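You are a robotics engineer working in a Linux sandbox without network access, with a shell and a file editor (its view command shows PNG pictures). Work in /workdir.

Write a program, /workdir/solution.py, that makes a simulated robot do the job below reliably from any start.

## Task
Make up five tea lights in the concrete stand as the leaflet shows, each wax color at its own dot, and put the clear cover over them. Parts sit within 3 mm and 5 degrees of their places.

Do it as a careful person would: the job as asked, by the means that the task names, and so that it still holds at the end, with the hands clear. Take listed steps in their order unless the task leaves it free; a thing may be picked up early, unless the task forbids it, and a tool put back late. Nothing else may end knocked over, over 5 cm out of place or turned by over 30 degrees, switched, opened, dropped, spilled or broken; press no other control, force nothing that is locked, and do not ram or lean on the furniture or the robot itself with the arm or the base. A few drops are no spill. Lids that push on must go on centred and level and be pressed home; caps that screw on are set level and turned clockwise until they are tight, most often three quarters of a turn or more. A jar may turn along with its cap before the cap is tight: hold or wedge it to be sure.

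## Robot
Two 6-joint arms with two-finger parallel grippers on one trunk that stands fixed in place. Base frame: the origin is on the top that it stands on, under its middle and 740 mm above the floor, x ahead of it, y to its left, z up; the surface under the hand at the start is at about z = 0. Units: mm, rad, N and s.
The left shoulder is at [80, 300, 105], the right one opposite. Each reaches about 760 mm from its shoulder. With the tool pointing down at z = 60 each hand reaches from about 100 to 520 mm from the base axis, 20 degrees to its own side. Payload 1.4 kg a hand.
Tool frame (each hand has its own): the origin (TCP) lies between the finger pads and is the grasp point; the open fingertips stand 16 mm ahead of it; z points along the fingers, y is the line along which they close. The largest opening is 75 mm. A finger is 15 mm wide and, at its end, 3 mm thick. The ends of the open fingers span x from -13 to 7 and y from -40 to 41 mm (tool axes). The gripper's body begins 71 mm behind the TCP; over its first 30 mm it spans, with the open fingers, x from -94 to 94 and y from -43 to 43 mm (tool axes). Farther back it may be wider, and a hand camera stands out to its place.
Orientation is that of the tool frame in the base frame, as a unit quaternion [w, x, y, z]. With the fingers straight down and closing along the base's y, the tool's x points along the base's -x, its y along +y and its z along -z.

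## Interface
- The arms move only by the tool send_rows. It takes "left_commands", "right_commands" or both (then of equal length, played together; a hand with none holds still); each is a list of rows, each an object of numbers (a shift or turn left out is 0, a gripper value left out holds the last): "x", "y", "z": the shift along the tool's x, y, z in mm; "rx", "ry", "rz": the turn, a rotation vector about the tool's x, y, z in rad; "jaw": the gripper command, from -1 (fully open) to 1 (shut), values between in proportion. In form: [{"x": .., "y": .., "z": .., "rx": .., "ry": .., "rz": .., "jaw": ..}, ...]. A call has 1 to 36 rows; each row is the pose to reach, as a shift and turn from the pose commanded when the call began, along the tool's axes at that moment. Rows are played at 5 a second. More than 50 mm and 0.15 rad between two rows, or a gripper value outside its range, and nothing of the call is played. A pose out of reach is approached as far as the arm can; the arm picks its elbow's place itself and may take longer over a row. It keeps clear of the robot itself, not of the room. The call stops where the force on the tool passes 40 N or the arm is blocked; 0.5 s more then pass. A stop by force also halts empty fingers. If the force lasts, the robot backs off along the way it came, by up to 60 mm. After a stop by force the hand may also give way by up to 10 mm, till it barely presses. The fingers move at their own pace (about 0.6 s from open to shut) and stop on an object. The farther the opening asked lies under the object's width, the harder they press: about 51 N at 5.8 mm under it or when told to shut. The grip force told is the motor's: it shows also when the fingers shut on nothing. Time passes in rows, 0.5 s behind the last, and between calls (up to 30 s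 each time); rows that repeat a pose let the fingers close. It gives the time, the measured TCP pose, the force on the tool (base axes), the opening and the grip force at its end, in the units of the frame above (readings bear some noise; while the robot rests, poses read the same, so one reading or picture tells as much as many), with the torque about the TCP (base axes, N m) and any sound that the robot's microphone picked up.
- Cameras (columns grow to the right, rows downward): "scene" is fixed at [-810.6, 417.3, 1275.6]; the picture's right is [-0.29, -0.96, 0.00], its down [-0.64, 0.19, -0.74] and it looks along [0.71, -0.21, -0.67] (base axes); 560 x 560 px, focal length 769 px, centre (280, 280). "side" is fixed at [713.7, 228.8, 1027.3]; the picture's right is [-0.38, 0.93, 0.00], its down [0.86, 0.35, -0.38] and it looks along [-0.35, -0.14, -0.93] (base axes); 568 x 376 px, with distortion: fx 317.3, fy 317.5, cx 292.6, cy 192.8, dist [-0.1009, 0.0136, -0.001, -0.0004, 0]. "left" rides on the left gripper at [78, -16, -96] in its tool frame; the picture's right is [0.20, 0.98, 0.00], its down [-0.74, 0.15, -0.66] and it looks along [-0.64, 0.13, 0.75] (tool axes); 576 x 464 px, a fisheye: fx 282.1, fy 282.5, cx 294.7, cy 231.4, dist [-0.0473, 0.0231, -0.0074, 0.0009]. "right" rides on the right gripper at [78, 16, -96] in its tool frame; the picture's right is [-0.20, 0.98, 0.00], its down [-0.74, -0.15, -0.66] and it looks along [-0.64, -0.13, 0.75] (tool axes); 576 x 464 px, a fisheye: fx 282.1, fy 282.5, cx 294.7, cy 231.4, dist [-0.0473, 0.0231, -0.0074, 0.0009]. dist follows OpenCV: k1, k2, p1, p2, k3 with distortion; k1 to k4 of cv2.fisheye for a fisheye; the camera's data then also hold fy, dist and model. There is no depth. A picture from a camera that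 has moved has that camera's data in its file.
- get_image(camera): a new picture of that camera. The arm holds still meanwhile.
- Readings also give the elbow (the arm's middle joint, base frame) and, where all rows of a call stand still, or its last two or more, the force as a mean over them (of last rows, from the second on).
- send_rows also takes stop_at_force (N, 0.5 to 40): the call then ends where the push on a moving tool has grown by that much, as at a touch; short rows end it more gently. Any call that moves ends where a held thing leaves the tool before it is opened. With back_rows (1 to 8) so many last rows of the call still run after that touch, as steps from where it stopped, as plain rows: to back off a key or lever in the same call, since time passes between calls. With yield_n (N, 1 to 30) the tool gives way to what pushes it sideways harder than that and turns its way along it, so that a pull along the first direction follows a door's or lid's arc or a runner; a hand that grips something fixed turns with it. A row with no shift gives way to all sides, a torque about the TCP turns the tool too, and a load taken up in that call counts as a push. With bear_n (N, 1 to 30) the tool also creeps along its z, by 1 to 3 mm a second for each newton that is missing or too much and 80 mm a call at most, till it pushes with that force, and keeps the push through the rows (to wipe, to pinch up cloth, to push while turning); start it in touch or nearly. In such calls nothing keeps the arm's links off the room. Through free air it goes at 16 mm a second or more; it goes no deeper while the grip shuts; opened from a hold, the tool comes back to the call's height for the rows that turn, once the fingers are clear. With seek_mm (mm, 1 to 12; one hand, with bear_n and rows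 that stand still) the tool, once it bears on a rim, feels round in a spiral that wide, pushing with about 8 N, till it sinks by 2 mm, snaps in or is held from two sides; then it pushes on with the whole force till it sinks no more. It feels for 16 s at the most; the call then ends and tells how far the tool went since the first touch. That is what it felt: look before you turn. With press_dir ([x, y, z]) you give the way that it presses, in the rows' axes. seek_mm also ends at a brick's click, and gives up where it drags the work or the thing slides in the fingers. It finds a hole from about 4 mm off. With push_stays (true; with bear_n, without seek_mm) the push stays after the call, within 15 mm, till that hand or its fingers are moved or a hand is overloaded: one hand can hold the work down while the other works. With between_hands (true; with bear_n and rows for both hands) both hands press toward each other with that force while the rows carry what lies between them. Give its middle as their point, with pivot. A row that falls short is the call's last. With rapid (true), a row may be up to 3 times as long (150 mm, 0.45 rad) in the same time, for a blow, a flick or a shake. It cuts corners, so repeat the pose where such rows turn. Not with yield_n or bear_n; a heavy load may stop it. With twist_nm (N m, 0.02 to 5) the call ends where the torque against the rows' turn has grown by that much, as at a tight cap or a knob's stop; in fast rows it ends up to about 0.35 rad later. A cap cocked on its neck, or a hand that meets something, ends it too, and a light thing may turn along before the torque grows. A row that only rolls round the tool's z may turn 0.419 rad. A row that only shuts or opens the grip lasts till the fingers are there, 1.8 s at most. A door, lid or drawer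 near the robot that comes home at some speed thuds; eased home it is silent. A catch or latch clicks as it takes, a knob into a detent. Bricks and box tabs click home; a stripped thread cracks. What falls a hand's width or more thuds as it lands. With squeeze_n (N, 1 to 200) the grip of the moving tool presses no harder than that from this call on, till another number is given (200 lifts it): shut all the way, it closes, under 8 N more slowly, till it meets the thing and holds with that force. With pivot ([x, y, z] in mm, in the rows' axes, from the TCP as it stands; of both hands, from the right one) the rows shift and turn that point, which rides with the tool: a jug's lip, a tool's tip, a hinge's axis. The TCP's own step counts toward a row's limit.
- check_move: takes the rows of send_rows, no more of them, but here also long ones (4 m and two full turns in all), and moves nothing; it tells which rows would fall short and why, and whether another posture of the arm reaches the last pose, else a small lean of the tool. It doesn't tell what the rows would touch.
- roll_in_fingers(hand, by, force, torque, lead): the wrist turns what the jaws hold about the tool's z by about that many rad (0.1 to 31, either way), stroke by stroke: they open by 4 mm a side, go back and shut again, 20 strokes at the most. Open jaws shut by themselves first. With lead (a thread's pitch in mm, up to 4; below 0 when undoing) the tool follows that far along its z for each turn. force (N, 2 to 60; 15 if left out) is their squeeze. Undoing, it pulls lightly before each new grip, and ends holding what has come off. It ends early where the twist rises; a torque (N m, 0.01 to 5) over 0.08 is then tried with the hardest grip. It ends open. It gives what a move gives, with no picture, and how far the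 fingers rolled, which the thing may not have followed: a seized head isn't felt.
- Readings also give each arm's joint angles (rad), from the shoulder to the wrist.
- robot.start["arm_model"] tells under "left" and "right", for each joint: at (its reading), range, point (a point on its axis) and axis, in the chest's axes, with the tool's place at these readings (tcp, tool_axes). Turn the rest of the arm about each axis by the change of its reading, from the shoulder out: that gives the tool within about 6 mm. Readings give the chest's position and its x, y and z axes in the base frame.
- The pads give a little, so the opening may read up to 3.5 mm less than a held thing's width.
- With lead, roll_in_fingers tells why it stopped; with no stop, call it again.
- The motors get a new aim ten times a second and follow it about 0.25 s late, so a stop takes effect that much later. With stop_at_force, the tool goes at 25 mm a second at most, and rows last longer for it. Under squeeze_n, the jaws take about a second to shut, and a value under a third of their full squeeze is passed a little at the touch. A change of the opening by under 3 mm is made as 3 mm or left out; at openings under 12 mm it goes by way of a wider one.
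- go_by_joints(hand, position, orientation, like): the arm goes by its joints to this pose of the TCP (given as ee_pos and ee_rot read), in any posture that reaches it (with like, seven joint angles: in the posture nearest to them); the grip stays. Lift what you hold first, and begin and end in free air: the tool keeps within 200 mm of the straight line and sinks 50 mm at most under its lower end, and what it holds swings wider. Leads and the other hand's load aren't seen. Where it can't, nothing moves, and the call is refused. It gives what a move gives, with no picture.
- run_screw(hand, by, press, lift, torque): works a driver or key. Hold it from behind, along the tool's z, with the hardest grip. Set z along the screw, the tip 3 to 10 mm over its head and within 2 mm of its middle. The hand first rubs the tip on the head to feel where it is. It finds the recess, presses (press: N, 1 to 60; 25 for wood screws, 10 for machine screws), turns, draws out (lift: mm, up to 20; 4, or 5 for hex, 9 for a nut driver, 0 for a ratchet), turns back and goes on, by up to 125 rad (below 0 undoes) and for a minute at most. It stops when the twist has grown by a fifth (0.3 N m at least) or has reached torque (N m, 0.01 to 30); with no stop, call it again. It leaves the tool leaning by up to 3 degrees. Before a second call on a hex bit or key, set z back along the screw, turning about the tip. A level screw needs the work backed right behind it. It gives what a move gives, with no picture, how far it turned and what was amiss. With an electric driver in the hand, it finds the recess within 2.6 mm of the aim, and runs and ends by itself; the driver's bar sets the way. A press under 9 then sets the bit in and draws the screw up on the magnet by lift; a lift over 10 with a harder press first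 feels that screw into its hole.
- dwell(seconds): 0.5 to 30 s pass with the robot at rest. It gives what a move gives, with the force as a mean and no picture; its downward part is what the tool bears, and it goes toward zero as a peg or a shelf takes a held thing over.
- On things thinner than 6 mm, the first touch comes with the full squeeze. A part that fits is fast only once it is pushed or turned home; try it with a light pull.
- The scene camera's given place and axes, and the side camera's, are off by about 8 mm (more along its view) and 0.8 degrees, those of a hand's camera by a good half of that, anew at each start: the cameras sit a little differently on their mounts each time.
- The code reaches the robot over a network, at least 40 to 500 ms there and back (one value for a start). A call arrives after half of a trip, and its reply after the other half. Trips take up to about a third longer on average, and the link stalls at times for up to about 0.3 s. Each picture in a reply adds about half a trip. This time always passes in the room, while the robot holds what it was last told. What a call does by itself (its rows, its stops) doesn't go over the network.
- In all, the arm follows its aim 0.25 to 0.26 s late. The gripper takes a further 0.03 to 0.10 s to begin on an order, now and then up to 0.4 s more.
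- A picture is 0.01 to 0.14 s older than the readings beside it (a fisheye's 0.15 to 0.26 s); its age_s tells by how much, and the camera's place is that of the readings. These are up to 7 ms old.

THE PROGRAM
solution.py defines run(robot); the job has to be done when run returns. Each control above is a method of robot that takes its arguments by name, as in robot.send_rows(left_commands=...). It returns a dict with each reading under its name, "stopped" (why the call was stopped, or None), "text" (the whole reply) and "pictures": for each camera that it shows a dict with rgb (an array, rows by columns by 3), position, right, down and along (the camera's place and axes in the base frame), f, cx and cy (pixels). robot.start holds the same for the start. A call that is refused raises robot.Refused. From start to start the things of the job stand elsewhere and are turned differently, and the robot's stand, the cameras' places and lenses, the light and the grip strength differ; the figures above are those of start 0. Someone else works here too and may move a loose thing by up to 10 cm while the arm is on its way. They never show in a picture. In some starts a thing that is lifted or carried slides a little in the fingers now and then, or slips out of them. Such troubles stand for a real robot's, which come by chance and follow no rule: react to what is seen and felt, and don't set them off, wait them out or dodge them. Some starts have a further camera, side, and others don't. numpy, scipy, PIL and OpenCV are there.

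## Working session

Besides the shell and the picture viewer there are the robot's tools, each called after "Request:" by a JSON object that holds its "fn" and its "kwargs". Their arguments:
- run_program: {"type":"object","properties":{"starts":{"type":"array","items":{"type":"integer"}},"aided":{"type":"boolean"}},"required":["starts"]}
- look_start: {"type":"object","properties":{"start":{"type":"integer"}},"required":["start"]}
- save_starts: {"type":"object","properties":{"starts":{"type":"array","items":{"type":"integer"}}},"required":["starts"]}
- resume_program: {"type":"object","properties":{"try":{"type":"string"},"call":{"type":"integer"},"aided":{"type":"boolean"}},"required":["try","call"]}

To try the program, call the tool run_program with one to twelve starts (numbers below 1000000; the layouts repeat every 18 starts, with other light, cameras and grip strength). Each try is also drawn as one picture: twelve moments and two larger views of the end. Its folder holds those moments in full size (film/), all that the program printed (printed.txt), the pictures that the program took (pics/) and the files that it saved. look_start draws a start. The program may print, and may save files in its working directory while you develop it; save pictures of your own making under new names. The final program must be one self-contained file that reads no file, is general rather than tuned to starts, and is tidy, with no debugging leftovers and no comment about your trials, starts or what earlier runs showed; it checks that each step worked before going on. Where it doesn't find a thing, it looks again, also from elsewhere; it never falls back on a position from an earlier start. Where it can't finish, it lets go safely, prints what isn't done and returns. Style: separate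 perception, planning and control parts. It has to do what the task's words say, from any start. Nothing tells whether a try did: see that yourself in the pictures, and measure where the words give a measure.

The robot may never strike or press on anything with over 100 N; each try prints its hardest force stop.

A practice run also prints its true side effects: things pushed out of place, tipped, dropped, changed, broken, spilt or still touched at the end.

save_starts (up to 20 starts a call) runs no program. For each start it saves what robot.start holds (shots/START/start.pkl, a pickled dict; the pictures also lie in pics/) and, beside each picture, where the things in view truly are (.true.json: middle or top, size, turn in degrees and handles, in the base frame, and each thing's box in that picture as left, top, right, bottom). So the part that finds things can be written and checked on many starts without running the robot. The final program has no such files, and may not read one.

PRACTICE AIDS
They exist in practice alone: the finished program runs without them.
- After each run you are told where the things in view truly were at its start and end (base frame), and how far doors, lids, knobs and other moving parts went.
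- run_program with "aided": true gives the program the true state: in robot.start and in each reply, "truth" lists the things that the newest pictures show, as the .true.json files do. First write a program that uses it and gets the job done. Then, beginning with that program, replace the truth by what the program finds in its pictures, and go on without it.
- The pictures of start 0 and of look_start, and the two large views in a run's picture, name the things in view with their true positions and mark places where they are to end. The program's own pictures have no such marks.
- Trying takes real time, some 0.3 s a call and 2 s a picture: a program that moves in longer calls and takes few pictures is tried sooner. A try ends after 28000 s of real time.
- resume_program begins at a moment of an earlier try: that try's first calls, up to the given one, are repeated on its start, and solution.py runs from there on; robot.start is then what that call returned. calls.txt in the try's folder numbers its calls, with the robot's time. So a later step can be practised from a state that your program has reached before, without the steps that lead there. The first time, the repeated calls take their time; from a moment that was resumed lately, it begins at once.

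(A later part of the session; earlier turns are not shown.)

```bash
cd /workdir && cat src/s8_hand.py
```

```text
from s7_control import *  # dev
# ======================================================================================
# Control, part 2: one hand's skills, each checked by its camera
# ======================================================================================

TRAVEL_HEIGHT = 50.0  # nothing on the table stands this tall
SQUEEZE = {"cup": 8.0, "wick": 8.0, "wax": 8.0, "cover": 14.0}
HELD_OPENING = {"cup": (1.5, 8.0), "wick": (0.6, 3.5), "wax": (33.0, 37.5), "cover": (54.0, 60.0)}
OFF_CENTRE = {"cup": 2.8, "wick": 5.0, "wax": 2.8}  # the most in a pocket; a wick is still drawn home by its wax

PART_VIEWS = [(0.0, 0.0, 0.0), (-12.0, -15.0, 8.0), (-12.0, 15.0, 8.0)]  # shifts of the hand: ahead, to its left, up
COVER_VIEWS = [(-175.0, 65.0, 170.0), (-175.0, -65.0, 170.0), (-155.0, 80.0, 150.0), (-155.0, -80.0, 150.0)]  # the camera's places


class Hand:
    """Takes an arm to places, and picks and puts parts with it."""

    def __init__(self, robot, name, scene):
        self.robot, self.name, self.scene = robot, name, scene
        self.arm = Arm(robot, name, scene.estimate)
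        self.load = None
        self.parked = False

    @property
    def held(self):
        """The pose of the load's foot in the tool frame."""
        return self.scene.estimate.seat(self.name) @ self.load.seen

    @property
    def foot(self):
        """The pose of the load's foot."""
        return self.arm.tool @ self.held

    def holds(self, kind):
        """Whether the fingers are as far apart as a part of a kind keeps them."""
        least, most = HELD_OPENING[kind]
        return least < self.arm.opening < most

    def carrying(self, pose):
        """The tool pose that has the load's foot at a pose."""
        return pose @ self.held.inverse()

    def space(self, opening=None):
        load = load_spheres(self.load.kind, self.held) if self.load else None
        return Space(self.scene, self.name, self.arm.opening if opening is None else opening, load)

    # ---- moving

    def go(self, pose, opening=None):
        space = self.space(opening)
        way = route(space, self.arm.tool, leant(space, pose))
        if way is None:
            raise Setback(f"the {self.name} arm has no clear way")
        self.parked = False
        self.arm.travel(way, opening)

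    def park(self):
        if not self.parked:
            self.go(rest_pose(self.scene.leaflet, self.name))
            self.parked = True

    def withdraw(self):
        """Draws the fingers back and up, or their load straight up, above all things."""
        space, start = self.space(), self.arm.tool
        height = TRAVEL_HEIGHT + 3.0 - (self.foot.p if self.load else start([0.0, 0.0, FINGERTIP]))[2]
        rises = np.linspace(0.0, height, int(height / 13.0) + 2)[1:] if height > 4.0 else []
        if len(rises):
            self.arm.travel([leant(space, start.shifted(rise * UP) if self.load else backed_off(start, rise)) for rise in rises])

    # ---- looking

    def shoot(self):
        """Takes a picture, and another after a rest if the arm has moved since it was last read."""
        for _ in range(3):
            picture = self.robot.get_image(camera=self.name)["pictures"][self.name]
            if norm((self.arm.reading @ self.scene.estimate.mounts[self.name]).p - picture["position"]) < 2.6:
                break
            print("swinging")  # dev
            self.arm.grip(None, rows=4)
        return self.scene.shot(self.name, picture, self.arm.opening)

    def look(self):
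        """Takes a picture into the map. Returns the things that it shows at their places."""
        if self.load and not self.holds(self.load.kind):
            raise Setback(f"the {self.load.kind} isn't in the fingers")
        shot = self.shoot()
        if self.load:
            self.load.follow(shot.view, self.scene.estimate.seat(self.name))
            self.load.hide(shot.view)
        return {thing for thing, verdict in self.scene.observe(shot).items() if verdict == FOUND}

    def sight(self, thing, trust=False):
        """Looks for a thing at its place; the stand may also show by the parts in it. With `trust`, a poor view will do."""
        marks = {thing, *(part for part in self.scene.seated if not part.faint)} if thing.kind == "stand" else {thing}
        hold = self.load and self.load.seen
        if not (marks & self.look() or marks & self.look() or trust):
            thing.misses = GONE
        if thing.misses >= GONE:
            raise Setback(f"the {thing.kind} isn't seen where it was")
        if self.load and self.load.seen is not hold:
            raise Setback(f"the {self.load.kind} has slid in the fingers")

    def line_up(self, thing, goal, within, sideways=True):
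        """Corrects the hand till its camera shows it at goal(), a pose that goes by the thing."""
        for attempt in range(5):
            if not self.arm.glide(leant(self.space(), goal()), sideways or attempt > 0):
                raise Setback(f"the {self.name} hand met something on its way down")
            self.sight(thing, trust=thing.kind != "stand")
            if norm((self.arm.tool.p - goal().p) * [1.0, 1.0, 0.6]) < within * (1.0 + 0.2 * attempt):
                return

    # ---- picking

    def approach(self, thing, hold):
        """Brings the open fingers round a part on the table, or in the stand."""
        mark = thing.stand or thing
        tips = hold([0.0, 0.0, FINGERTIP])[2] - abs(hold.R[2, 1]) * OPEN_FOR[thing.kind] / 2

        def above(distance):
            return backed_off(hold.shifted(thing.place), distance)

        self.go(above(TRAVEL_HEIGHT - tips), OPEN_FOR[thing.kind])
        self.sight(mark, trust=len(thing.tried) > 2)
        self.line_up(mark, lambda: above(HEIGHT[thing.kind] + 5.0 - tips), 2.0)
        self.line_up(mark, lambda: above(0.0), 1.2, sideways=False)

    def close_on(self, kind):
        """Shuts the fingers on a part. Returns whether they hold it; if not, they open again."""
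        self.arm.grip(0.0, SQUEEZE[kind], rows=6)
        if not self.holds(kind):
            self.arm.grip(OPEN_FOR[kind])
        return self.holds(kind)

    def grasp(self, thing):
        if not self.close_on(thing.kind):
            thing.misses = GONE
            raise Setback(f"the fingers didn't close on the {thing.kind}")

    def take_up(self, thing, pose):
        self.scene.take(thing)
        self.load = Load(thing.kind, self.scene.estimate.camera(self.name).pose.inverse() @ pose)
        self.withdraw()
        self.look()

    def pick(self, thing, hold):
        """Takes a round part from the table and lifts it."""
        if abs(hold.R[2, 1]) > 0.1:
            return self.pick_far(thing, hold)
        self.approach(thing, hold)
        self.grasp(thing)
        self.scene.estimate.loosen(thing, 2.0)
        self.sight(thing, trust=True)
        self.take_up(thing, on_table(*thing.place[:2]))

    def pick_far(self, cup, hold):
        """Tips a cup toward the robot with one finger on its rim, till its wall lies between the pads, and lifts it."""
        self.approach(cup, hold)
        start, pull = hold.shifted(cup.place), tipping_pull(hold)
        self.scene.estimate.loosen(cup, 6.0)
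        self.arm.travel([start.shifted(share * pull - TIPPING_DIP * UP) for share in (0.0, 1.0)], pace=0.04)
        self.grasp(cup)
        foot = [-2.0, np.sign(hold.R[2, 1]) * WALL, FINGERTIP - 7.0 + HEIGHT["cup"]]
        self.take_up(cup, self.arm.tool @ Pose(foot, tool_axes(0.0)))
        self.load.seen = self.load.fit(self.shoot().view, self.scene.estimate.seat(self.name), 6.0, 4.0).pose

    def measure_cover(self, cover, yaw):
        """Looks at the cover from beyond its corners, where its edges show, facing along it at a yaw."""
        self.scene.estimate.loosen(cover, 2.0)
        sightings, axes = 0, tool_axes(yaw)
        for eye in COVER_VIEWS:
            with suppress(Setback):
                self.go(Pose(cover.place + turn(2, yaw) @ eye - axes @ self.scene.estimate.seat(self.name).p, axes), FULL_OPENING)
                self.arm.glide(self.arm.tool)
                sightings += cover in self.look()
            if sightings == 2 or cover.misses >= GONE:
                break
        if not sightings or cover.misses >= GONE:
            cover.misses = GONE
            raise Setback("the cover isn't seen where it was")

    def pick_cover(self, cover, hold):
        """Takes the cover by its long walls and lifts it."""
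        relative = on_table(0.0, 0.0, -cover.pose.yaw) @ hold
        self.measure_cover(cover, facing(hold))
        self.go(cover.pose @ Pose(30.0 * UP) @ relative)
        self.arm.glide(leant(self.space(), cover.pose @ Pose(24.0 * UP) @ relative))
        self.look()
        if not self.arm.glide(cover.pose @ relative):
            raise Setback(f"the {self.name} hand met something on its way down")
        self.grasp(cover)
        tool = self.arm.tool
        middle = cover.place + tool.R[:, 1] * ((at_height(tool.p, 0.0) - cover.place) @ tool.R[:, 1])
        self.take_up(cover, on_table(*middle[:2], cover.pose.yaw + wrap(facing(tool) - cover.pose.yaw, np.pi)))

    # ---- putting

    def release(self, opening):
        self.arm.grip(opening)
        self.load = None

    def put_down(self, pose):
        """Stands the load on the table."""
        thing = self.scene.carried
        self.go(self.carrying(pose.shifted(TRAVEL_HEIGHT * UP)))
        self.look()
        if self.scene.room(pose.p) < RADIUS.get(thing.kind, OUTLINE[1]):
            raise Setback(f"the spot for the {thing.kind} is taken")
        self.arm.glide(self.carrying(pose.shifted(8.0 * UP)))
        self.arm.glide(self.carrying(pose.shifted(0.5 * UP)), sideways=False)
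        self.release(OPEN_FOR[thing.kind])
        self.scene.put(pose)
        self.withdraw()
        self.look()

    def lowest(self):
        """How low the load's foot is taken in the stand. Fingers round a wax blank don't fit into its cup."""
        kind, tips = self.load.kind, self.arm.tool(FINGER)[:, 2].min() - self.foot.p[2]
        return max(RELEASE_HEIGHT[kind], FLOOR + HEIGHT["cup"] + 2.0 - tips if kind == "wax" else 0.0)

    def put_in(self, pocket, yaw):
        """Lowers a round load into a pocket of the stand."""
        scene, kind, stand = self.scene, self.load.kind, self.scene.one("stand")

        def over(height):
            return self.carrying(Pose(scene.pocket(pocket) + height * UP, turn(2, yaw)))

        self.go(over(CARRY_HEIGHT[kind]))
        self.sight(stand)
        self.line_up(stand, lambda: over(AIM_HEIGHT[kind]), 0.8)
        self.line_up(stand, lambda: over(self.lowest()), 0.7 if kind == "wick" else 2.0, sideways=False)

    def put_cover(self, yaw):
        """Hooks one corner of the cover over the stand's block, draws it snug and lets the cover down level."""
        stand, spare = self.scene.one("stand"), 1.0 + 2.0 * self.load.attempts

        def over(height, along=0.0, across=0.0, tilt=0.0):
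            frame = on_table(*stand.place[:2], yaw + wrap(stand.pose.yaw - yaw, np.pi))
            return self.carrying(frame @ Pose((along, across, height), turn(0, -tilt)))

        self.go(over(CARRY_HEIGHT["cover"]))
        self.sight(stand)
        self.line_up(stand, lambda: over(CARRY_HEIGHT["cover"] - 4.0), 1.5)
        self.line_up(stand, lambda: over(AIM_HEIGHT["cover"], 2.5, 2.5, 0.07), 1.0)
        self.arm.push(over(13.0, spare, 3.0, 0.07), sideways=False)
        self.arm.push(over(12.5, -spare - 1.5, -3.0, 0.07))
        self.look()
        self.arm.push(over(LEDGE - 1.5, -spare, -2.0))
        self.look()
        if self.foot.p[2] > LEDGE + 3.0:
            raise Setback("the cover doesn't go right down")

    def dropped_into(self, pocket):
        """Whether the load has left the fingers right over a pocket."""
        self.arm.grip(None)
        over = self.scene.one("stand") and norm((self.foot.p - self.scene.middle(pocket))[:2]) < 12.0
        return over and not self.holds(self.load.kind)

    def sees_seated(self, part, pocket):
        """Whether the camera shows a round part seated in its pocket, from above it or from either side behind."""
        start = self.arm.tool
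        for shift in PART_VIEWS:
            if any(shift):
                with suppress(Setback):
                    self.go(start.shifted(turn(2, facing(start)) @ shift), FULL_OPENING)
                    self.arm.glide(self.arm.tool)
            seen = part in self.look() and self.scene.one("stand")
            if seen and norm((part.place - self.scene.middle(pocket))[:2]) < OFF_CENTRE[part.kind]:
                return True
        return False

    def feels_seated(self, cover):
        """Whether the fingertips meet the cover's top at the height that it has when it is right down."""
        axes, tip, top = self.arm.tool.R, np.array([-1.0, 0.0, FINGERTIP]), LEDGE + HEIGHT["cover"]

        def tips_at(height):
            return leant(self.space(), Pose(at_height(cover.place, height) - axes @ tip, axes))

        self.go(tips_at(top + 20.0))
        self.arm.grip(30.0)
        self.arm.glide(tips_at(top + 14.0))
        self.look()
        self.arm.push(tips_at(top - 5.0), sideways=False)
        felt = self.arm.tool(tip)[2]
        self.arm.travel([tips_at(top + 20.0)])
        print(f"felt {felt:.1f}")  # dev
        return abs(felt - top) < 3.0

    def leave(self, pocket, may_retake):
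        """Lets go of the load in its place. Returns whether it sits well; if not, it may be taken out again."""
        load, thing = self.load, self.scene.carried
        hold = self.arm.tool.shifted((self.lowest() + 1.0 - SEAT_HEIGHT[load.kind]) * UP - self.foot.p)
        self.release(RELEASE_TO[load.kind])
        part = self.scene.seat(pocket)
        self.withdraw()
        if self.feels_seated(part) if pocket == ON_TOP else self.sees_seated(part, pocket):
            return True
        print(f"The {part.kind} doesn't seem to sit well in its place.")
        if may_retake:
            self.approach(part, hold)
            if self.close_on(part.kind) or part.misses >= GONE:
                self.load = load
                self.scene.unseat(pocket, thing)
            self.withdraw()
        return False

    def recover(self):
        """After a setback: lets go of what hasn't been lifted, gives up a load that is lost, and gets clear."""
        self.arm.grip(None)
        if self.load and not self.holds(self.load.kind):
            self.scene.lose(self.foot)
            self.load = None
        elif not self.load and self.arm.gripping:
            self.arm.grip(min(self.arm.opening + 12.0, FULL_OPENING))
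        self.withdraw()
```

```bash
cd /workdir && cat src/s7_control.py src/s5_sight.py
```

```text
from s6_transfers import *  # dev
# ======================================================================================
# Control, part 1: one arm's moves and grip
# ======================================================================================

# Friction leaves each joint up to 0.01 rad off its aim. A small shake that dies away lets it slip home.
SHAKE = np.array([0.008, 0.014, 0.0, 0.0, 0.012, 0.01])
FADE = np.r_[np.arange(1.3, 0.15, -0.1) * np.tile([1.0, -1.0], 6), 0.0]
SETTLING = np.array([0.5, 0.5, 0.5, 0.003, 0.003, 0.003])  # how near its aim the TCP then comes to rest
SAGGING = np.array([0.3, 0.3, 1.2, 0.002, 0.002, 0.002])  # by how much that rest may differ in another posture
PACE = np.array([45.0, 45.0, 45.0, 0.14, 0.14, 0.14, 0.15, 0.2])  # the most in a row, for the TCP, the shoulder and the elbow
EASING = 0.16  # the share of that pace which is gained or lost in a row
MOST_ROWS = 36


class Setback(Exception):
    """A step didn't work."""


def read_pose(reply, hand):
    w, x, y, z = reply[hand + "_ee_rot"]
    return Pose(reply[hand + "_ee_pos"], Rotation.from_quat([x, y, z, w]).as_matrix())


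def shake_at(hand, q, sideways):
    """Amplitudes of the shake; those of shoulder, elbow and wrist pitch leave the TCP in its place."""
    origins, _ = link_frames(hand, q)
    levers = (origins[-1] - np.array(origins[:3])) @ turn(2, q[0])
    still = np.cross(levers[:, 0], levers[:, 2])
    amplitudes = SHAKE * sideways
    amplitudes[1:4] = np.clip(SHAKE[1] * still / still[0], -0.035, 0.035)
    return amplitudes


def paced(hand, way, top):
    """Rows along a way that ease off at its ends and corners, so that the soft joints don't swing."""
    steps = np.array([pose.step_to(then) for pose, then in itertools.pairwise(way)])
    efforts = np.c_[steps, np.diff(inverse(hand, batch(way))[:, 1:3], axis=0)] / PACE
    marks = np.r_[0.0, np.cumsum(norm(efforts) + 1e-6)]
    limits = np.r_[0.0, EASING / (norm(np.diff(unit(efforts), axis=0)) + 1e-6), 0.0]
    fine = np.linspace(0.0, marks[-1], 2001)
    speeds = np.minimum(np.sqrt(limits**2 + 2 * EASING * np.abs(fine[1::2, None] - marks)).min(1), top)
    times = np.r_[0.0, np.cumsum(fine[2] / speeds)]
    reached = np.interp(np.linspace(0.0, times[-1], int(times[-1]) + 2)[1:-1], times, fine[::2])
    places = np.interp(reached, marks, np.arange(len(way)))
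    return [way[int(place)].nudged(place % 1.0 * steps[int(place)]) for place in places] + [way[-1]] * 2


class Arm:
    """Moves one hand to true poses, through the estimate of its errors."""

    def __init__(self, robot, hand, estimate):
        self.robot, self.hand, self.estimate = robot, hand, estimate
        self.reply = robot.start
        self.aim, self.doubt = self.reading, (8.0 * SETTLING) ** 2  # the pose last commanded, and its variances

    @property
    def reading(self):
        return read_pose(self.reply, self.hand)

    @property
    def tool(self):
        return self.estimate.tool(self.hand)

    @property
    def opening(self):
        return max(self.reply[self.hand + "_opening"], 0.0)

    @property
    def gripping(self):
        return self.reply[self.hand + "_gripper_force"] > 3.0

    @property
    def looseness(self):
        """How many times less exactly the arm keeps its height at its present reach than near its base."""
        return 1.0 + max(bearing(self.hand, self.reading.p)[1] - 330.0, 0.0) / 80.0

    def play(self, aims, opening=None, **options):
        """Sends poses, in the readings' terms, as rows. Returns why the call was stopped, if it was."""
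        for first in range(0, len(aims), MOST_ROWS):
            rows = []
            for aim in aims[first:first + MOST_ROWS]:
                step = self.aim.inverse() @ aim
                rows.append(dict(zip(("x", "y", "z", "rx", "ry", "rz"), np.r_[step.p, to_rotvec(step.R)].tolist())))
                if opening is not None:
                    rows[-1]["jaw"] = float(1.0 - 2.0 * opening / FULL_OPENING)
            try:
                self.reply = self.robot.send_rows(**{self.hand + "_commands": rows}, **options)
            except self.robot.Refused as refusal:
                return f"refused: {refusal}"
            self.estimate.follow(self.hand, self.reading)
            if self.reply["stopped"]:
                self.aim, self.doubt = self.reading, (8.0 * SETTLING) ** 2
                return self.reply["stopped"]
            self.aim = aim
        return None

    def move(self, aims, opening=None):
        """Plays rows. If the arm falls short of the last one, its aim is taken back so that it doesn't press."""
        stopped = self.play(aims, opening)
        lag = self.reading.step_to(self.aim)
        if norm(lag[:3] / [1.0, 1.0, np.sqrt(self.looseness)]) > 14.0 or norm(lag[3:]) > 0.12:
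            self.play(paced(self.hand, [self.aim, self.reading], 1.0))
            stopped = stopped or "it fell short"
        if stopped:
            raise Setback(f"the {self.hand} arm was stopped on its way ({stopped})")

    def travel(self, poses, opening=None, pace=1.0):
        """Follows a route through free air, with a halt halfway if it is too long for one call."""
        aims = paced(self.hand, [self.aim] + [self.estimate.reading_for(self.hand, pose) for pose in poses], pace)
        if len(aims) > MOST_ROWS and len(poses) > 1:
            self.travel(poses[:len(poses) // 2], opening, pace)
            self.travel(poses[len(poses) // 2:], opening, pace)
        else:
            self.move(aims, opening)
            self.doubt = np.minimum(self.doubt + SAGGING**2, np.maximum(self.doubt, (2.0 * SAGGING) ** 2))

    def push(self, pose, sideways=True):
        """Aims straight at a pose near by, shaking the joints free of their friction. Returns the step asked for."""
        goal = self.estimate.reading_for(self.hand, pose)
        change = self.aim.step_to(goal)
        count = int(max(norm(change[:3]) / 10.0, norm(change[3:]) / 0.05)) + 1
        way = [self.aim.nudged(change * (k + 1) / count) for k in range(count)]
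        lead, way = way[:-3], way[-3:] + [goal] * len(FADE)
        amplitudes = shake_at(self.hand, inverse(self.hand, goal), sideways)
        self.move(lead + [forward(self.hand, inverse(self.hand, aim) + share * amplitudes) for aim, share in zip(way, FADE)])
        self.estimate.shake(self.hand, sideways)
        return change

    def glide(self, pose, sideways=True):
        """Moves exactly to a pose near by. Returns whether it got there, rather than being held up from below."""
        change = self.push(pose, sideways)
        miss = self.aim.step_to(self.reading)
        scatter = SETTLING * [1.0, 1.0, self.looseness, 1.0, 1.0, 1.0]
        if change[2] < -3.0 and miss[2] > 1.5 + 3.0 * np.sqrt(self.doubt[2] + scatter[2] ** 2):
            return False
        gain = self.doubt / (self.doubt + (scatter * (1.0 if sideways else 2.0)) ** 2)
        self.aim, self.doubt = self.aim.nudged(gain * miss), (1.0 - gain) * self.doubt + (0.25 * SETTLING) ** 2
        return True

    def grip(self, opening, squeeze=200.0, rows=2):
        """Sets the opening, or with None only reads it."""
        self.play([self.aim] * rows, opening, **({} if opening is None else {"squeeze_n": squeeze}))
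from s5_scene import *  # dev
# ======================================================================================
# Perception, part 6: parts in the fingers
# ======================================================================================

PINCH = np.array([0.0, 0.0, 9.0])  # the point of the tool that a part turns about when it slides
# Takes the tool frame to one in which the pads lie level and x runs along the camera's line of sight.
PADS = Pose(R=turn(2, -0.93) @ turn(0, np.pi / 2))


@dataclass(eq=False)
class Load:
    """A part in the fingers. Its foot's pose is kept in the frame of the hand's camera."""
    kind: str
    seen: Pose
    attempts: int = 0  # how often it was brought to the stand

    def fit(self, view, seat, reach, depth):
        """Fits a round part that may have slid between the pads. The fit's pose is in the camera's frame."""
        view = view.through(PADS @ seat)
        foot = view.camera.pose @ self.seen
        pivot = Pose(foot.local(PADS(PINCH)))
        outline = part_outline(self.kind, foot.local(view.camera.pose.p))
        outline.points = outline.points - pivot.p
        found = fit(view, outline, search(view, outline, foot @ pivot, reach, 0.2), [depth, reach, 0.4, 0.01, 0.01, 0.15])
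        found.pose = view.camera.pose.inverse() @ found.pose @ pivot.inverse()
        return found

    def follow(self, view, seat):
        """Takes it in if a view plainly shows a round part to have slid."""
        if self.kind in RADIUS:
            found = self.fit(view, seat, 2.0, 0.15)
            if found.support > 0.82 and norm(found.pose.p - self.seen.p) > 1.7:
                self.seen = found.pose

    def hide(self, view):
        """Masks the part in a view of its hand's camera."""
        if self.kind in RADIUS:
            foot = circle(0.0 * UP, RADIUS[self.kind] + 1.0, BRIGHT, 24).points
            top = foot * (0.2 if self.kind == "wick" else 1.0) + HEIGHT[self.kind] * UP
            view.hide_hull((view.camera.pose @ self.seen)(np.vstack([foot, top])), 3)
```

```bash
cd /workdir && cat src/s5_scene.py
```

```text
from s4_estimate import *  # dev
# ======================================================================================
# Perception, part 5: the map of the table
# ======================================================================================

LAYERS = ("cup", "wick", "wax")  # what goes into each pocket, in this order
ON_TOP = "top"  # stands for a pocket where the cover's place is meant
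FOUND, ABSENT, UNCLEAR = "found", "absent", "unclear"
GONE = 2  # so many looks in a row must lack a thing
WIDEST = {"cup": 18.0, "wick": 20.0, "wax": 45.0, "stand": 36.0, "cover": 20.0}  # how far off a thing is still known again
ROUND_FREEDOM = [5.0, 5.0, 2.0, 0.004, 0.004, 0.001]
LONG_FREEDOM = [5.0, 5.0, 5.0, 0.03, 0.03, 0.05]
CELLS = grid(np.arange(-100.0, 860.0, 25.0), np.arange(-700.0, 760.0, 25.0), [0.0])[:, :, 0]


@dataclass
class Shot:
    """A hand camera's view, with the posture that it was taken in."""
    hand: str
    q: np.ndarray
    slack: float
    view: View
    with_leaflet: np.ndarray  # the view's mask as it is with the leaflet left in


class Scene:
    """What is known of the things on the table, and of the parts in the stand."""

    def __init__(self, start, estimate):
        self.estimate = estimate
        self.things = []
        self.stacks = {pocket: [] for pocket in [*range(len(POCKETS)), ON_TOP]}  # the parts in the stand, from the bottom up
        self.dots = np.zeros((len(POCKETS), len(HUES)))  # votes for the colour of each pocket's dot
        self.carried = None
        self.open_view, self.busy_view = {}, {}  # what each camera can see, with its hand open or holding a part
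        for hand in HANDS:
            picture, tool = start["pictures"][hand], estimate.tool(hand)
            estimate.sight(hand, None, fit_fingers(View(picture, estimate.camera(hand)), tool, start[hand + "_opening"]))
            self.open_view[hand], self.busy_view[hand] = (View(picture, estimate.camera(hand)) for _ in range(2))
            self.open_view[hand].hide_gripper(estimate.tool(hand), FULL_OPENING)
            self.busy_view[hand].hide_spheres(estimate.tool(hand)([[0.0, 0.0, FINGERTIP]]), [28.0])
            for opening in (0.0, 35.0):
                self.busy_view[hand].hide_gripper(estimate.tool(hand), opening)
        overviews = {name: self._masked(picture, name if name in HANDS else None, FULL_OPENING)
                     for name, picture in start["pictures"].items()}
        self.leaflet = None
        self.place_leaflet(list(overviews.values()))
        self.looks, self.grey_looks = np.zeros(CELLS.shape[:2]), np.zeros(CELLS.shape[:2])
        self.table = self._table_cells(overviews["scene"])

    def _table_cells(self, view):
        """The cells in reach that an overview doesn't show to be off the table."""
        view.hide_leaflet(self.leaflet, 10.0)
        maybe = (~view.shows(CELLS) | is_grey(view, CELLS, 0.3)).astype(np.uint8)
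        in_reach = np.min([norm(CELLS - ARM_BASE[hand]) for hand in HANDS], 0) < 800.0
        beside = self.leaflet.local(CELLS)
        return (cv2.dilate(maybe, np.ones((3, 3))) > 0) & in_reach & (leaflet_distance(beside) > 0.0) & (beside[..., 1] < 130.0)

    def place_leaflet(self, views):
        robot = np.vstack([robot_spheres(hand, self.estimate.joints(hand))[0] for hand in HANDS])
        self.leaflet = find_leaflet(views, robot, self.leaflet)

    def _masked(self, picture, carrier, opening):
        view = View(picture, self.estimate.camera(carrier) if carrier else Camera(picture))
        view.hide_mast()
        for hand in HANDS:
            if hand == carrier:
                view.hide_gripper(self.estimate.tool(hand), opening)
                view.hide_spheres(*column_spheres(hand))
            else:
                centres, radii = robot_spheres(hand, self.estimate.joints(hand))
                view.hide_spheres(centres, radii + 8.0)
        return view

    def shot(self, hand, picture, opening):
        view = self._masked(picture, hand, opening)
        shot = Shot(hand, self.estimate.q[hand], self.estimate.slack[hand], view, view.clear.copy())
        view.hide_leaflet(self.leaflet, 8.0)
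        return shot

    # ---- what the map tells

    def of_kind(self, kind):
        """The things of a kind on the table, save those that are missed at their places."""
        return [thing for thing in self.things if thing.kind == kind and thing.misses < GONE]

    def one(self, kind):
        return next(iter(self.of_kind(kind)), None)

    @property
    def filled(self):
        return [len(self.stacks[pocket]) for pocket in range(len(POCKETS))]

    @property
    def seated(self):
        return [part for parts in self.stacks.values() for part in parts]

    def pockets_without(self, kind):
        pockets = range(len(POCKETS)) if kind in LAYERS else [ON_TOP]
        return [pocket for pocket in pockets if all(part.kind != kind for part in self.stacks[pocket])]

    def lacking(self, kind):
        """How many more things of a kind there should be on the table."""
        wanted = 1 if kind == "stand" else len(self.pockets_without(kind))
        return wanted - len(self.of_kind(kind)) - (self.carried is not None and self.carried.kind == kind)

    def middle(self, pocket):
        return self.one("stand").pose([0.0 if pocket == ON_TOP else POCKETS[pocket], 0.0, 0.0])

    def pocket(self, pocket):
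        """Where the next part goes: the middle of the pocket, or of the cup in it."""
        return at_height(self.stacks[pocket][0].place, 0.0) if self.stacks[pocket] else self.middle(pocket)

    def pockets_for(self, thing):
        """The pockets that lack a part; a wax blank has only the one with its colour."""
        pockets = self.pockets_without(thing.kind)
        if thing.kind == "wax":
            blanks = [thing] + [blank for blank in self.of_kind("wax") if blank is not thing]
            likeness = unit(np.array([blank.votes for blank in blanks])) @ unit(self.dots[pockets]).T
            pockets = [pockets[k] for row, k in zip(*linear_sum_assignment(-likeness)) if row == 0 and likeness[0, k] > 0.3]
        return pockets

    def solids(self, without=()):
        """Upright cylinders (x, y, top, radius) and boxes (pose, top) that stand for all but some things."""
        things = [thing for thing in self.things + self.seated if thing not in without]
        cylinders = [(*(thing.place + HEIGHT[thing.kind] * UP), 2.5 if thing.kind == "wick" else RADIUS[thing.kind] + 0.6)
                     for thing in things if thing.kind in RADIUS]
        return np.reshape(cylinders, (-1, 4)), [(thing.pose, HEIGHT[thing.kind]) for thing in things if thing.kind not in RADIUS]

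    def room(self, place, without=None):
        """Distance of a place from the nearest known thing."""
        distances = [leaflet_distance(self.leaflet.local(place)) + 10.0, norm(place[:2]) - 45.0]
        for thing in self.things:
            local = thing.pose.local(place)[:2]
            if thing is not without and thing.misses < GONE:
                distances.append(norm(local) - RADIUS[thing.kind] if thing.kind in RADIUS else box_distance(np.abs(local) - OUTLINE))
        return min(distances)

    def bare_places(self):
        """Places with bare table all round."""
        bare = cv2.erode((self.grey_looks > 0.6 * self.looks).astype(np.uint8), np.ones((3, 3))) > 0
        return [place for place in CELLS[bare] if place[0] > 120.0 and all(bearing(hand, place)[1] > 170.0 for hand in HANDS)]

    # ---- what the hands change

    def take(self, thing):
        self.things.remove(thing)
        self.carried, thing.tried = thing, []

    def put(self, pose):
        """The carried thing now stands on the table."""
        self.estimate.loosen(self.carried, 3.0, pose)
        self.things.append(self.carried)
        self.carried = None

    def lose(self, pose):
        """The carried thing has fallen from a pose, and has to be looked for."""
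        self.carried.misses = GONE
        self.put(pose)

    def seat(self, pocket):
        """The carried part now sits in a pocket."""
        part = self.estimate.add(self.carried.kind, Pose(self.one("stand").pose.local(self.pocket(pocket))), 1.0)
        part.stand, self.carried = self.one("stand"), None
        self.stacks[pocket].append(part)
        self.estimate.loosen(part.stand, 0.3)
        return part

    def unseat(self, pocket, thing):
        """The top part of a pocket is out of it again, and counts as the carried thing that it was before."""
        self.stacks[pocket].pop()
        self.carried = thing

    # ---- what the pictures tell

    def outline(self, kind, pose, eye, thing=None):
        """The edges of a thing at a pose that other things leave in sight, and their share of them all."""
        local_eye, seated = pose.local(eye), thing is not None and thing.stand is not None
        if kind in RADIUS:
            whole = part_outline(kind, local_eye, seated)
        else:
            whole = stand_outline(local_eye, self.filled) if kind == "stand" else cover_outline(local_eye)
        hiding = [(other.place + HEIGHT[other.kind] * UP, RADIUS[other.kind])
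                  for other in self.of_kind("cup") + self.of_kind("wax") if other is not thing]
        if kind != "stand" and not seated and self.one("stand"):
            hiding += [(self.one("stand").pose([along, 0.0, 32.0 if self.seated else 18.0]), 27.0)
                       for along in np.linspace(-100.0, 100.0, 9)]
        part = unhidden(whole, local_eye, [(*pose.local(top), radius) for top, radius in hiding])
        return part, len(part) / max(len(whole), 1)

    def match(self, view, kind, pose, reach, thing=None):
        """Fits a thing within `reach` of a pose. Returns the verdict and the fit."""
        eye = view.camera.pose.p
        distance, height = norm(eye - pose.p), eye[2] - pose.p[2]
        steep_enough = height > distance * (0.25 if distance < 200.0 else 0.4 if kind in RADIUS else 0.3)
        if distance > (240.0 if pose.p[2] and kind in RADIUS else 380.0 if kind == "wick" else 480.0) or not steep_enough:
            return UNCLEAR, None
        least = 0.45 if kind in RADIUS and thing else 0.55 if kind in RADIUS else 0.14 if thing and distance < 220.0 else 0.3
        outline, share = self.outline(kind, pose, eye, thing)
        if len(outline) < 8 or share * view.shows(pose(outline.points)).mean() < least:
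            return UNCLEAR, None
        if kind in RADIUS:
            found = fit(view, outline, search(view, outline, pose, reach), ROUND_FREEDOM)
        else:
            pose = search(view, outline, pose, reach, reach / 250.0)
            found = fit(view, self.outline(kind, pose, eye, thing)[0], pose, LONG_FREEDOM, (4.0, 3.0, 2.0, 1.5))
        found.seen *= share
        if found.seen > least and self._bears_out(view, kind, found, thing):
            return self._judge_ends(view, found.pose, reach > 12.0) if kind == "stand" else FOUND, found
        plain = found.seen > (0.85 if kind in RADIUS else 0.5) and distance < 300.0 and height > 0.55 * distance
        return ABSENT if plain and found.support < (0.55 if kind in ("wick", "wax") else 0.45) else UNCLEAR, found

    def _judge_ends(self, view, pose, mistakable):
        """The verdict on a stand by its ends, as the rest of it fits as well when it is a pocket off."""
        def end_fit(end, beyond):
            tried = pose @ Pose(end * beyond * heading(0.0))
            outline = stand_outline(tried.local(view.camera.pose.p), self.filled)
            return fit(view, outline[end * outline.points[:, 0] > 74.0], tried, [0.5] * 3 + [0.001] * 3, (2.0,))

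        ends = {end: found.support for end in (-1.0, 1.0) if (found := end_fit(end, 0.0)).seen > 0.35}
        if min(ends.values(), default=1.0) < 0.25:
            return ABSENT
        rivals = {end: end_fit(end, POCKETS[3]) for end in ends if mistakable}
        margins = [ends[end] - rival.support for end, rival in rivals.items() if rival.seen > 0.35]
        return UNCLEAR if mistakable and min(margins, default=0.0) < 0.53 else FOUND

    @staticmethod
    def _bears_out(view, kind, found, thing):
        """Whether a fit is a thing of its kind. One that isn't expected has to look the part in more than its edges."""
        if kind == "wick" and thing and thing.stand:
            return found.support > 0.58
        if kind == "wick":
            known = thing and thing.hits > 1.0 and norm(found.pose.p - thing.place) < 4.0
            stem = None if known else stem_contrast(view, found.pose)
            return found.support > (0.65 if known else 0.75) and (stem is None or stem > 0.06)
        if kind in RADIUS and not thing:
            top = found.pose(HEIGHT[kind] * UP)
            around = circle(top, RADIUS[kind] + 8.0, BRIGHT, 16).points
            if colour_votes(view, top, 10.0)[1] != (kind == "wax") or is_grey(view, around, 0.3).mean() < 0.4 * (kind == "cup"):
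                return False
        if kind in RADIUS:
            return found.support > (0.55 if kind == "cup" else 0.7)
        return found.support > 0.6 and len(found.outline) > 25 and (kind == "stand" or found.weakest > 0.4)

    def track(self, shot, thing):
        """Looks for a thing at its place, and takes in what is seen."""
        view, estimate = shot.view, self.estimate
        view.camera = estimate.camera(shot.hand)
        scale = norm(view.camera.pose.p - thing.place) / view.camera.focal[0]
        reach = np.clip(3.5 * scale * estimate.doubt(shot.hand, thing) + 2.0, 4.0, WIDEST[thing.kind])
        verdict, found = self.match(view, thing.kind, thing.pose, reach, thing)
        if verdict == FOUND and thing.votes.any() and reach > 12.0:
            votes = colour_votes(view, found.pose(HEIGHT["wax"] * UP), 10.0)[0]
            verdict = FOUND if unit(votes) @ unit(thing.votes) > 0.7 else UNCLEAR
        if verdict == FOUND and not self._take_in(shot, thing, found):
            verdict = UNCLEAR
            if found.support > 0.75 and found.seen > 0.4 and not thing.stand:
                estimate.loosen(thing, 3.0)
                verdict = FOUND if self._take_in(shot, thing, found) else UNCLEAR
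        thing.misses += verdict == ABSENT
        return verdict

    def _take_in(self, shot, thing, found):
        view = shot.view
        if not self.estimate.sight(shot.hand, thing, found, 0.5 if thing.kind in ("cup", "cover") or thing.stand else 0.25):
            return False
        view.camera = self.estimate.camera(shot.hand)
        thing.hits += found.support * (200.0 / norm(view.camera.pose.p - thing.place)) ** 2
        thing.misses = 0
        if thing.kind == "wax":
            thing.votes += colour_votes(view, thing.place + HEIGHT["wax"] * UP, 10.0)[0]
        for pocket, level in enumerate(self.filled if thing.kind == "stand" else []):
            if not level:
                self.dots[pocket] += colour_votes(view, thing.pose([POCKETS[pocket], 0.0, FLOOR]), 5.0)[0]
        return True

    def _enter(self, kind, pose, spread=40.0):
        """Puts a thing on the map. It is taken for the nearest one of its kind that is missed, if there is one."""
        missed = [thing for thing in self.things if thing.kind == kind and thing.misses >= GONE]
        if not missed:
            self.things.append(self.estimate.add(kind, pose, spread))
            return self.things[-1]
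        thing = min(missed, key=lambda thing: norm(thing.place - pose.p))
        if norm(thing.place - pose.p) > 10.0:
            thing.tried = []
        self.estimate.loosen(thing, spread, pose)
        thing.votes, thing.hits, thing.misses = 0.0 * thing.votes, 0.0, 0
        return thing

    def discover(self, shot, kind):
        """Adds the things of a kind that a shot shows and the map lacks."""
        view = shot.view
        view.camera = self.estimate.camera(shot.hand)
        if kind == "stand":
            pose, score = stand_place(view)
            for old in [thing for thing in self.things if thing.kind == kind]:
                pose = on_table(*pose.p[:2], old.pose.yaw + wrap(pose.yaw - old.pose.yaw, np.pi))
            verdict, found = self.match(view, kind, pose, 14.0) if score > (0.5 if self.seated else 0.7) else (UNCLEAR, None)
            if verdict == FOUND and found.support > 0.78:
                self.dots[np.equal(self.filled, 0)] = 0.0
                self._take_in(shot, self._enter(kind, found.pose), found)
            return
        for place in wax_places(view) if kind == "wax" else ring_places(view, kind):
            near = norm(place - view.camera.pose.p) < 400.0 and self.table[norm(CELLS - place) < 30.0].any()
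            if near and self.room(place, self.one("cover")) > RADIUS[kind] - 5.0:
                verdict, found = self.match(view, kind, Pose(place), 6.0 if kind == "wax" else 2.0)
                if verdict == FOUND:
                    self._take_in(shot, self._enter(kind, found.pose), found)

    def replay(self, shots):
        """Goes through shots with each arm's posture recalled, and then returns to the present ones."""
        estimate = self.estimate
        present = {hand: (estimate.q[hand], estimate.slack[hand]) for hand in HANDS}
        for shot in shots:
            estimate.recall(shot.hand, shot.q, shot.slack)
            yield shot
            shot.view.shed()
        for hand in HANDS:
            estimate.recall(hand, *present[hand])

    def update(self, shot):
        """Tracks all things in a shot, the easiest first. Returns the verdict on each."""
        order = ("stand", "wax", "wick", "cup", "cover")
        verdicts = {thing: self.track(shot, thing) for thing in sorted(self.things, key=lambda thing: order.index(thing.kind))}
        if self.one("stand"):
            in_sight = [part for parts in self.stacks.values() for part in parts
                        if part.kind == "cup" or part is parts[-1] and part.kind != "cover"]
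            verdicts.update({part: self.track(shot, part) for part in in_sight})
        return verdicts

    def observe(self, shot):
        """Tracks what is on the map and adds what it lacks. Returns the verdict on each thing."""
        verdicts = self.update(shot)
        for kind in ("stand", *LAYERS):
            if self.lacking(kind) > 0 and (kind == "stand" or self.one("stand")):
                self.discover(shot, kind)
        return verdicts

    def survey(self, shots):
        """Fills the map from shots. Stand and wax, which can't be mistaken, first settle the arms' errors."""
        for kinds in (("stand",), ("wax",), ("cup", "wick")):
            kinds = [kind for kind in kinds if self.lacking(kind) > 0]
            for shot in self.replay(shots if kinds else []):
                self.update(shot)
                for kind in kinds:
                    if kind != "stand" or self.lacking(kind):
                        self.discover(shot, kind)
        if self.lacking("cover"):
            missed = [thing for thing in self.things if thing.kind == "cover" and len(shots) < 10]
            area = (missed[0].place, 260.0) if missed else (CELLS[self.table].mean(0), 520.0)
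            pose, score = cover_place([shot.view for shot in shots], *area)
            if score > 0.2:
                self._enter("cover", pose, 6.0)
        tally = Counter()
        for shot in self.replay(shots):
            for thing, verdict in self.update(shot).items():
                tally[thing] += (verdict == FOUND) - (verdict == ABSENT)
            shown = shows_well(shot.view, shot.view.camera, CELLS)
            self.looks += shown
            self.grey_looks += shown & is_grey(shot.view, CELLS, 0.55)
        self.things = [thing for thing in self.things if tally[thing] >= 0 or thing.kind == "stand"]
        for kind in LAYERS:
            for thing in sorted(self.of_kind(kind), key=lambda thing: thing.hits)[:max(-self.lacking(kind), 0)]:
                self.things.remove(thing)
        if len(shots) > 15 and self.one("stand"):
            for shot in shots:
                shot.view.clear = shot.with_leaflet
            self.place_leaflet([shot.view for shot in shots])
```

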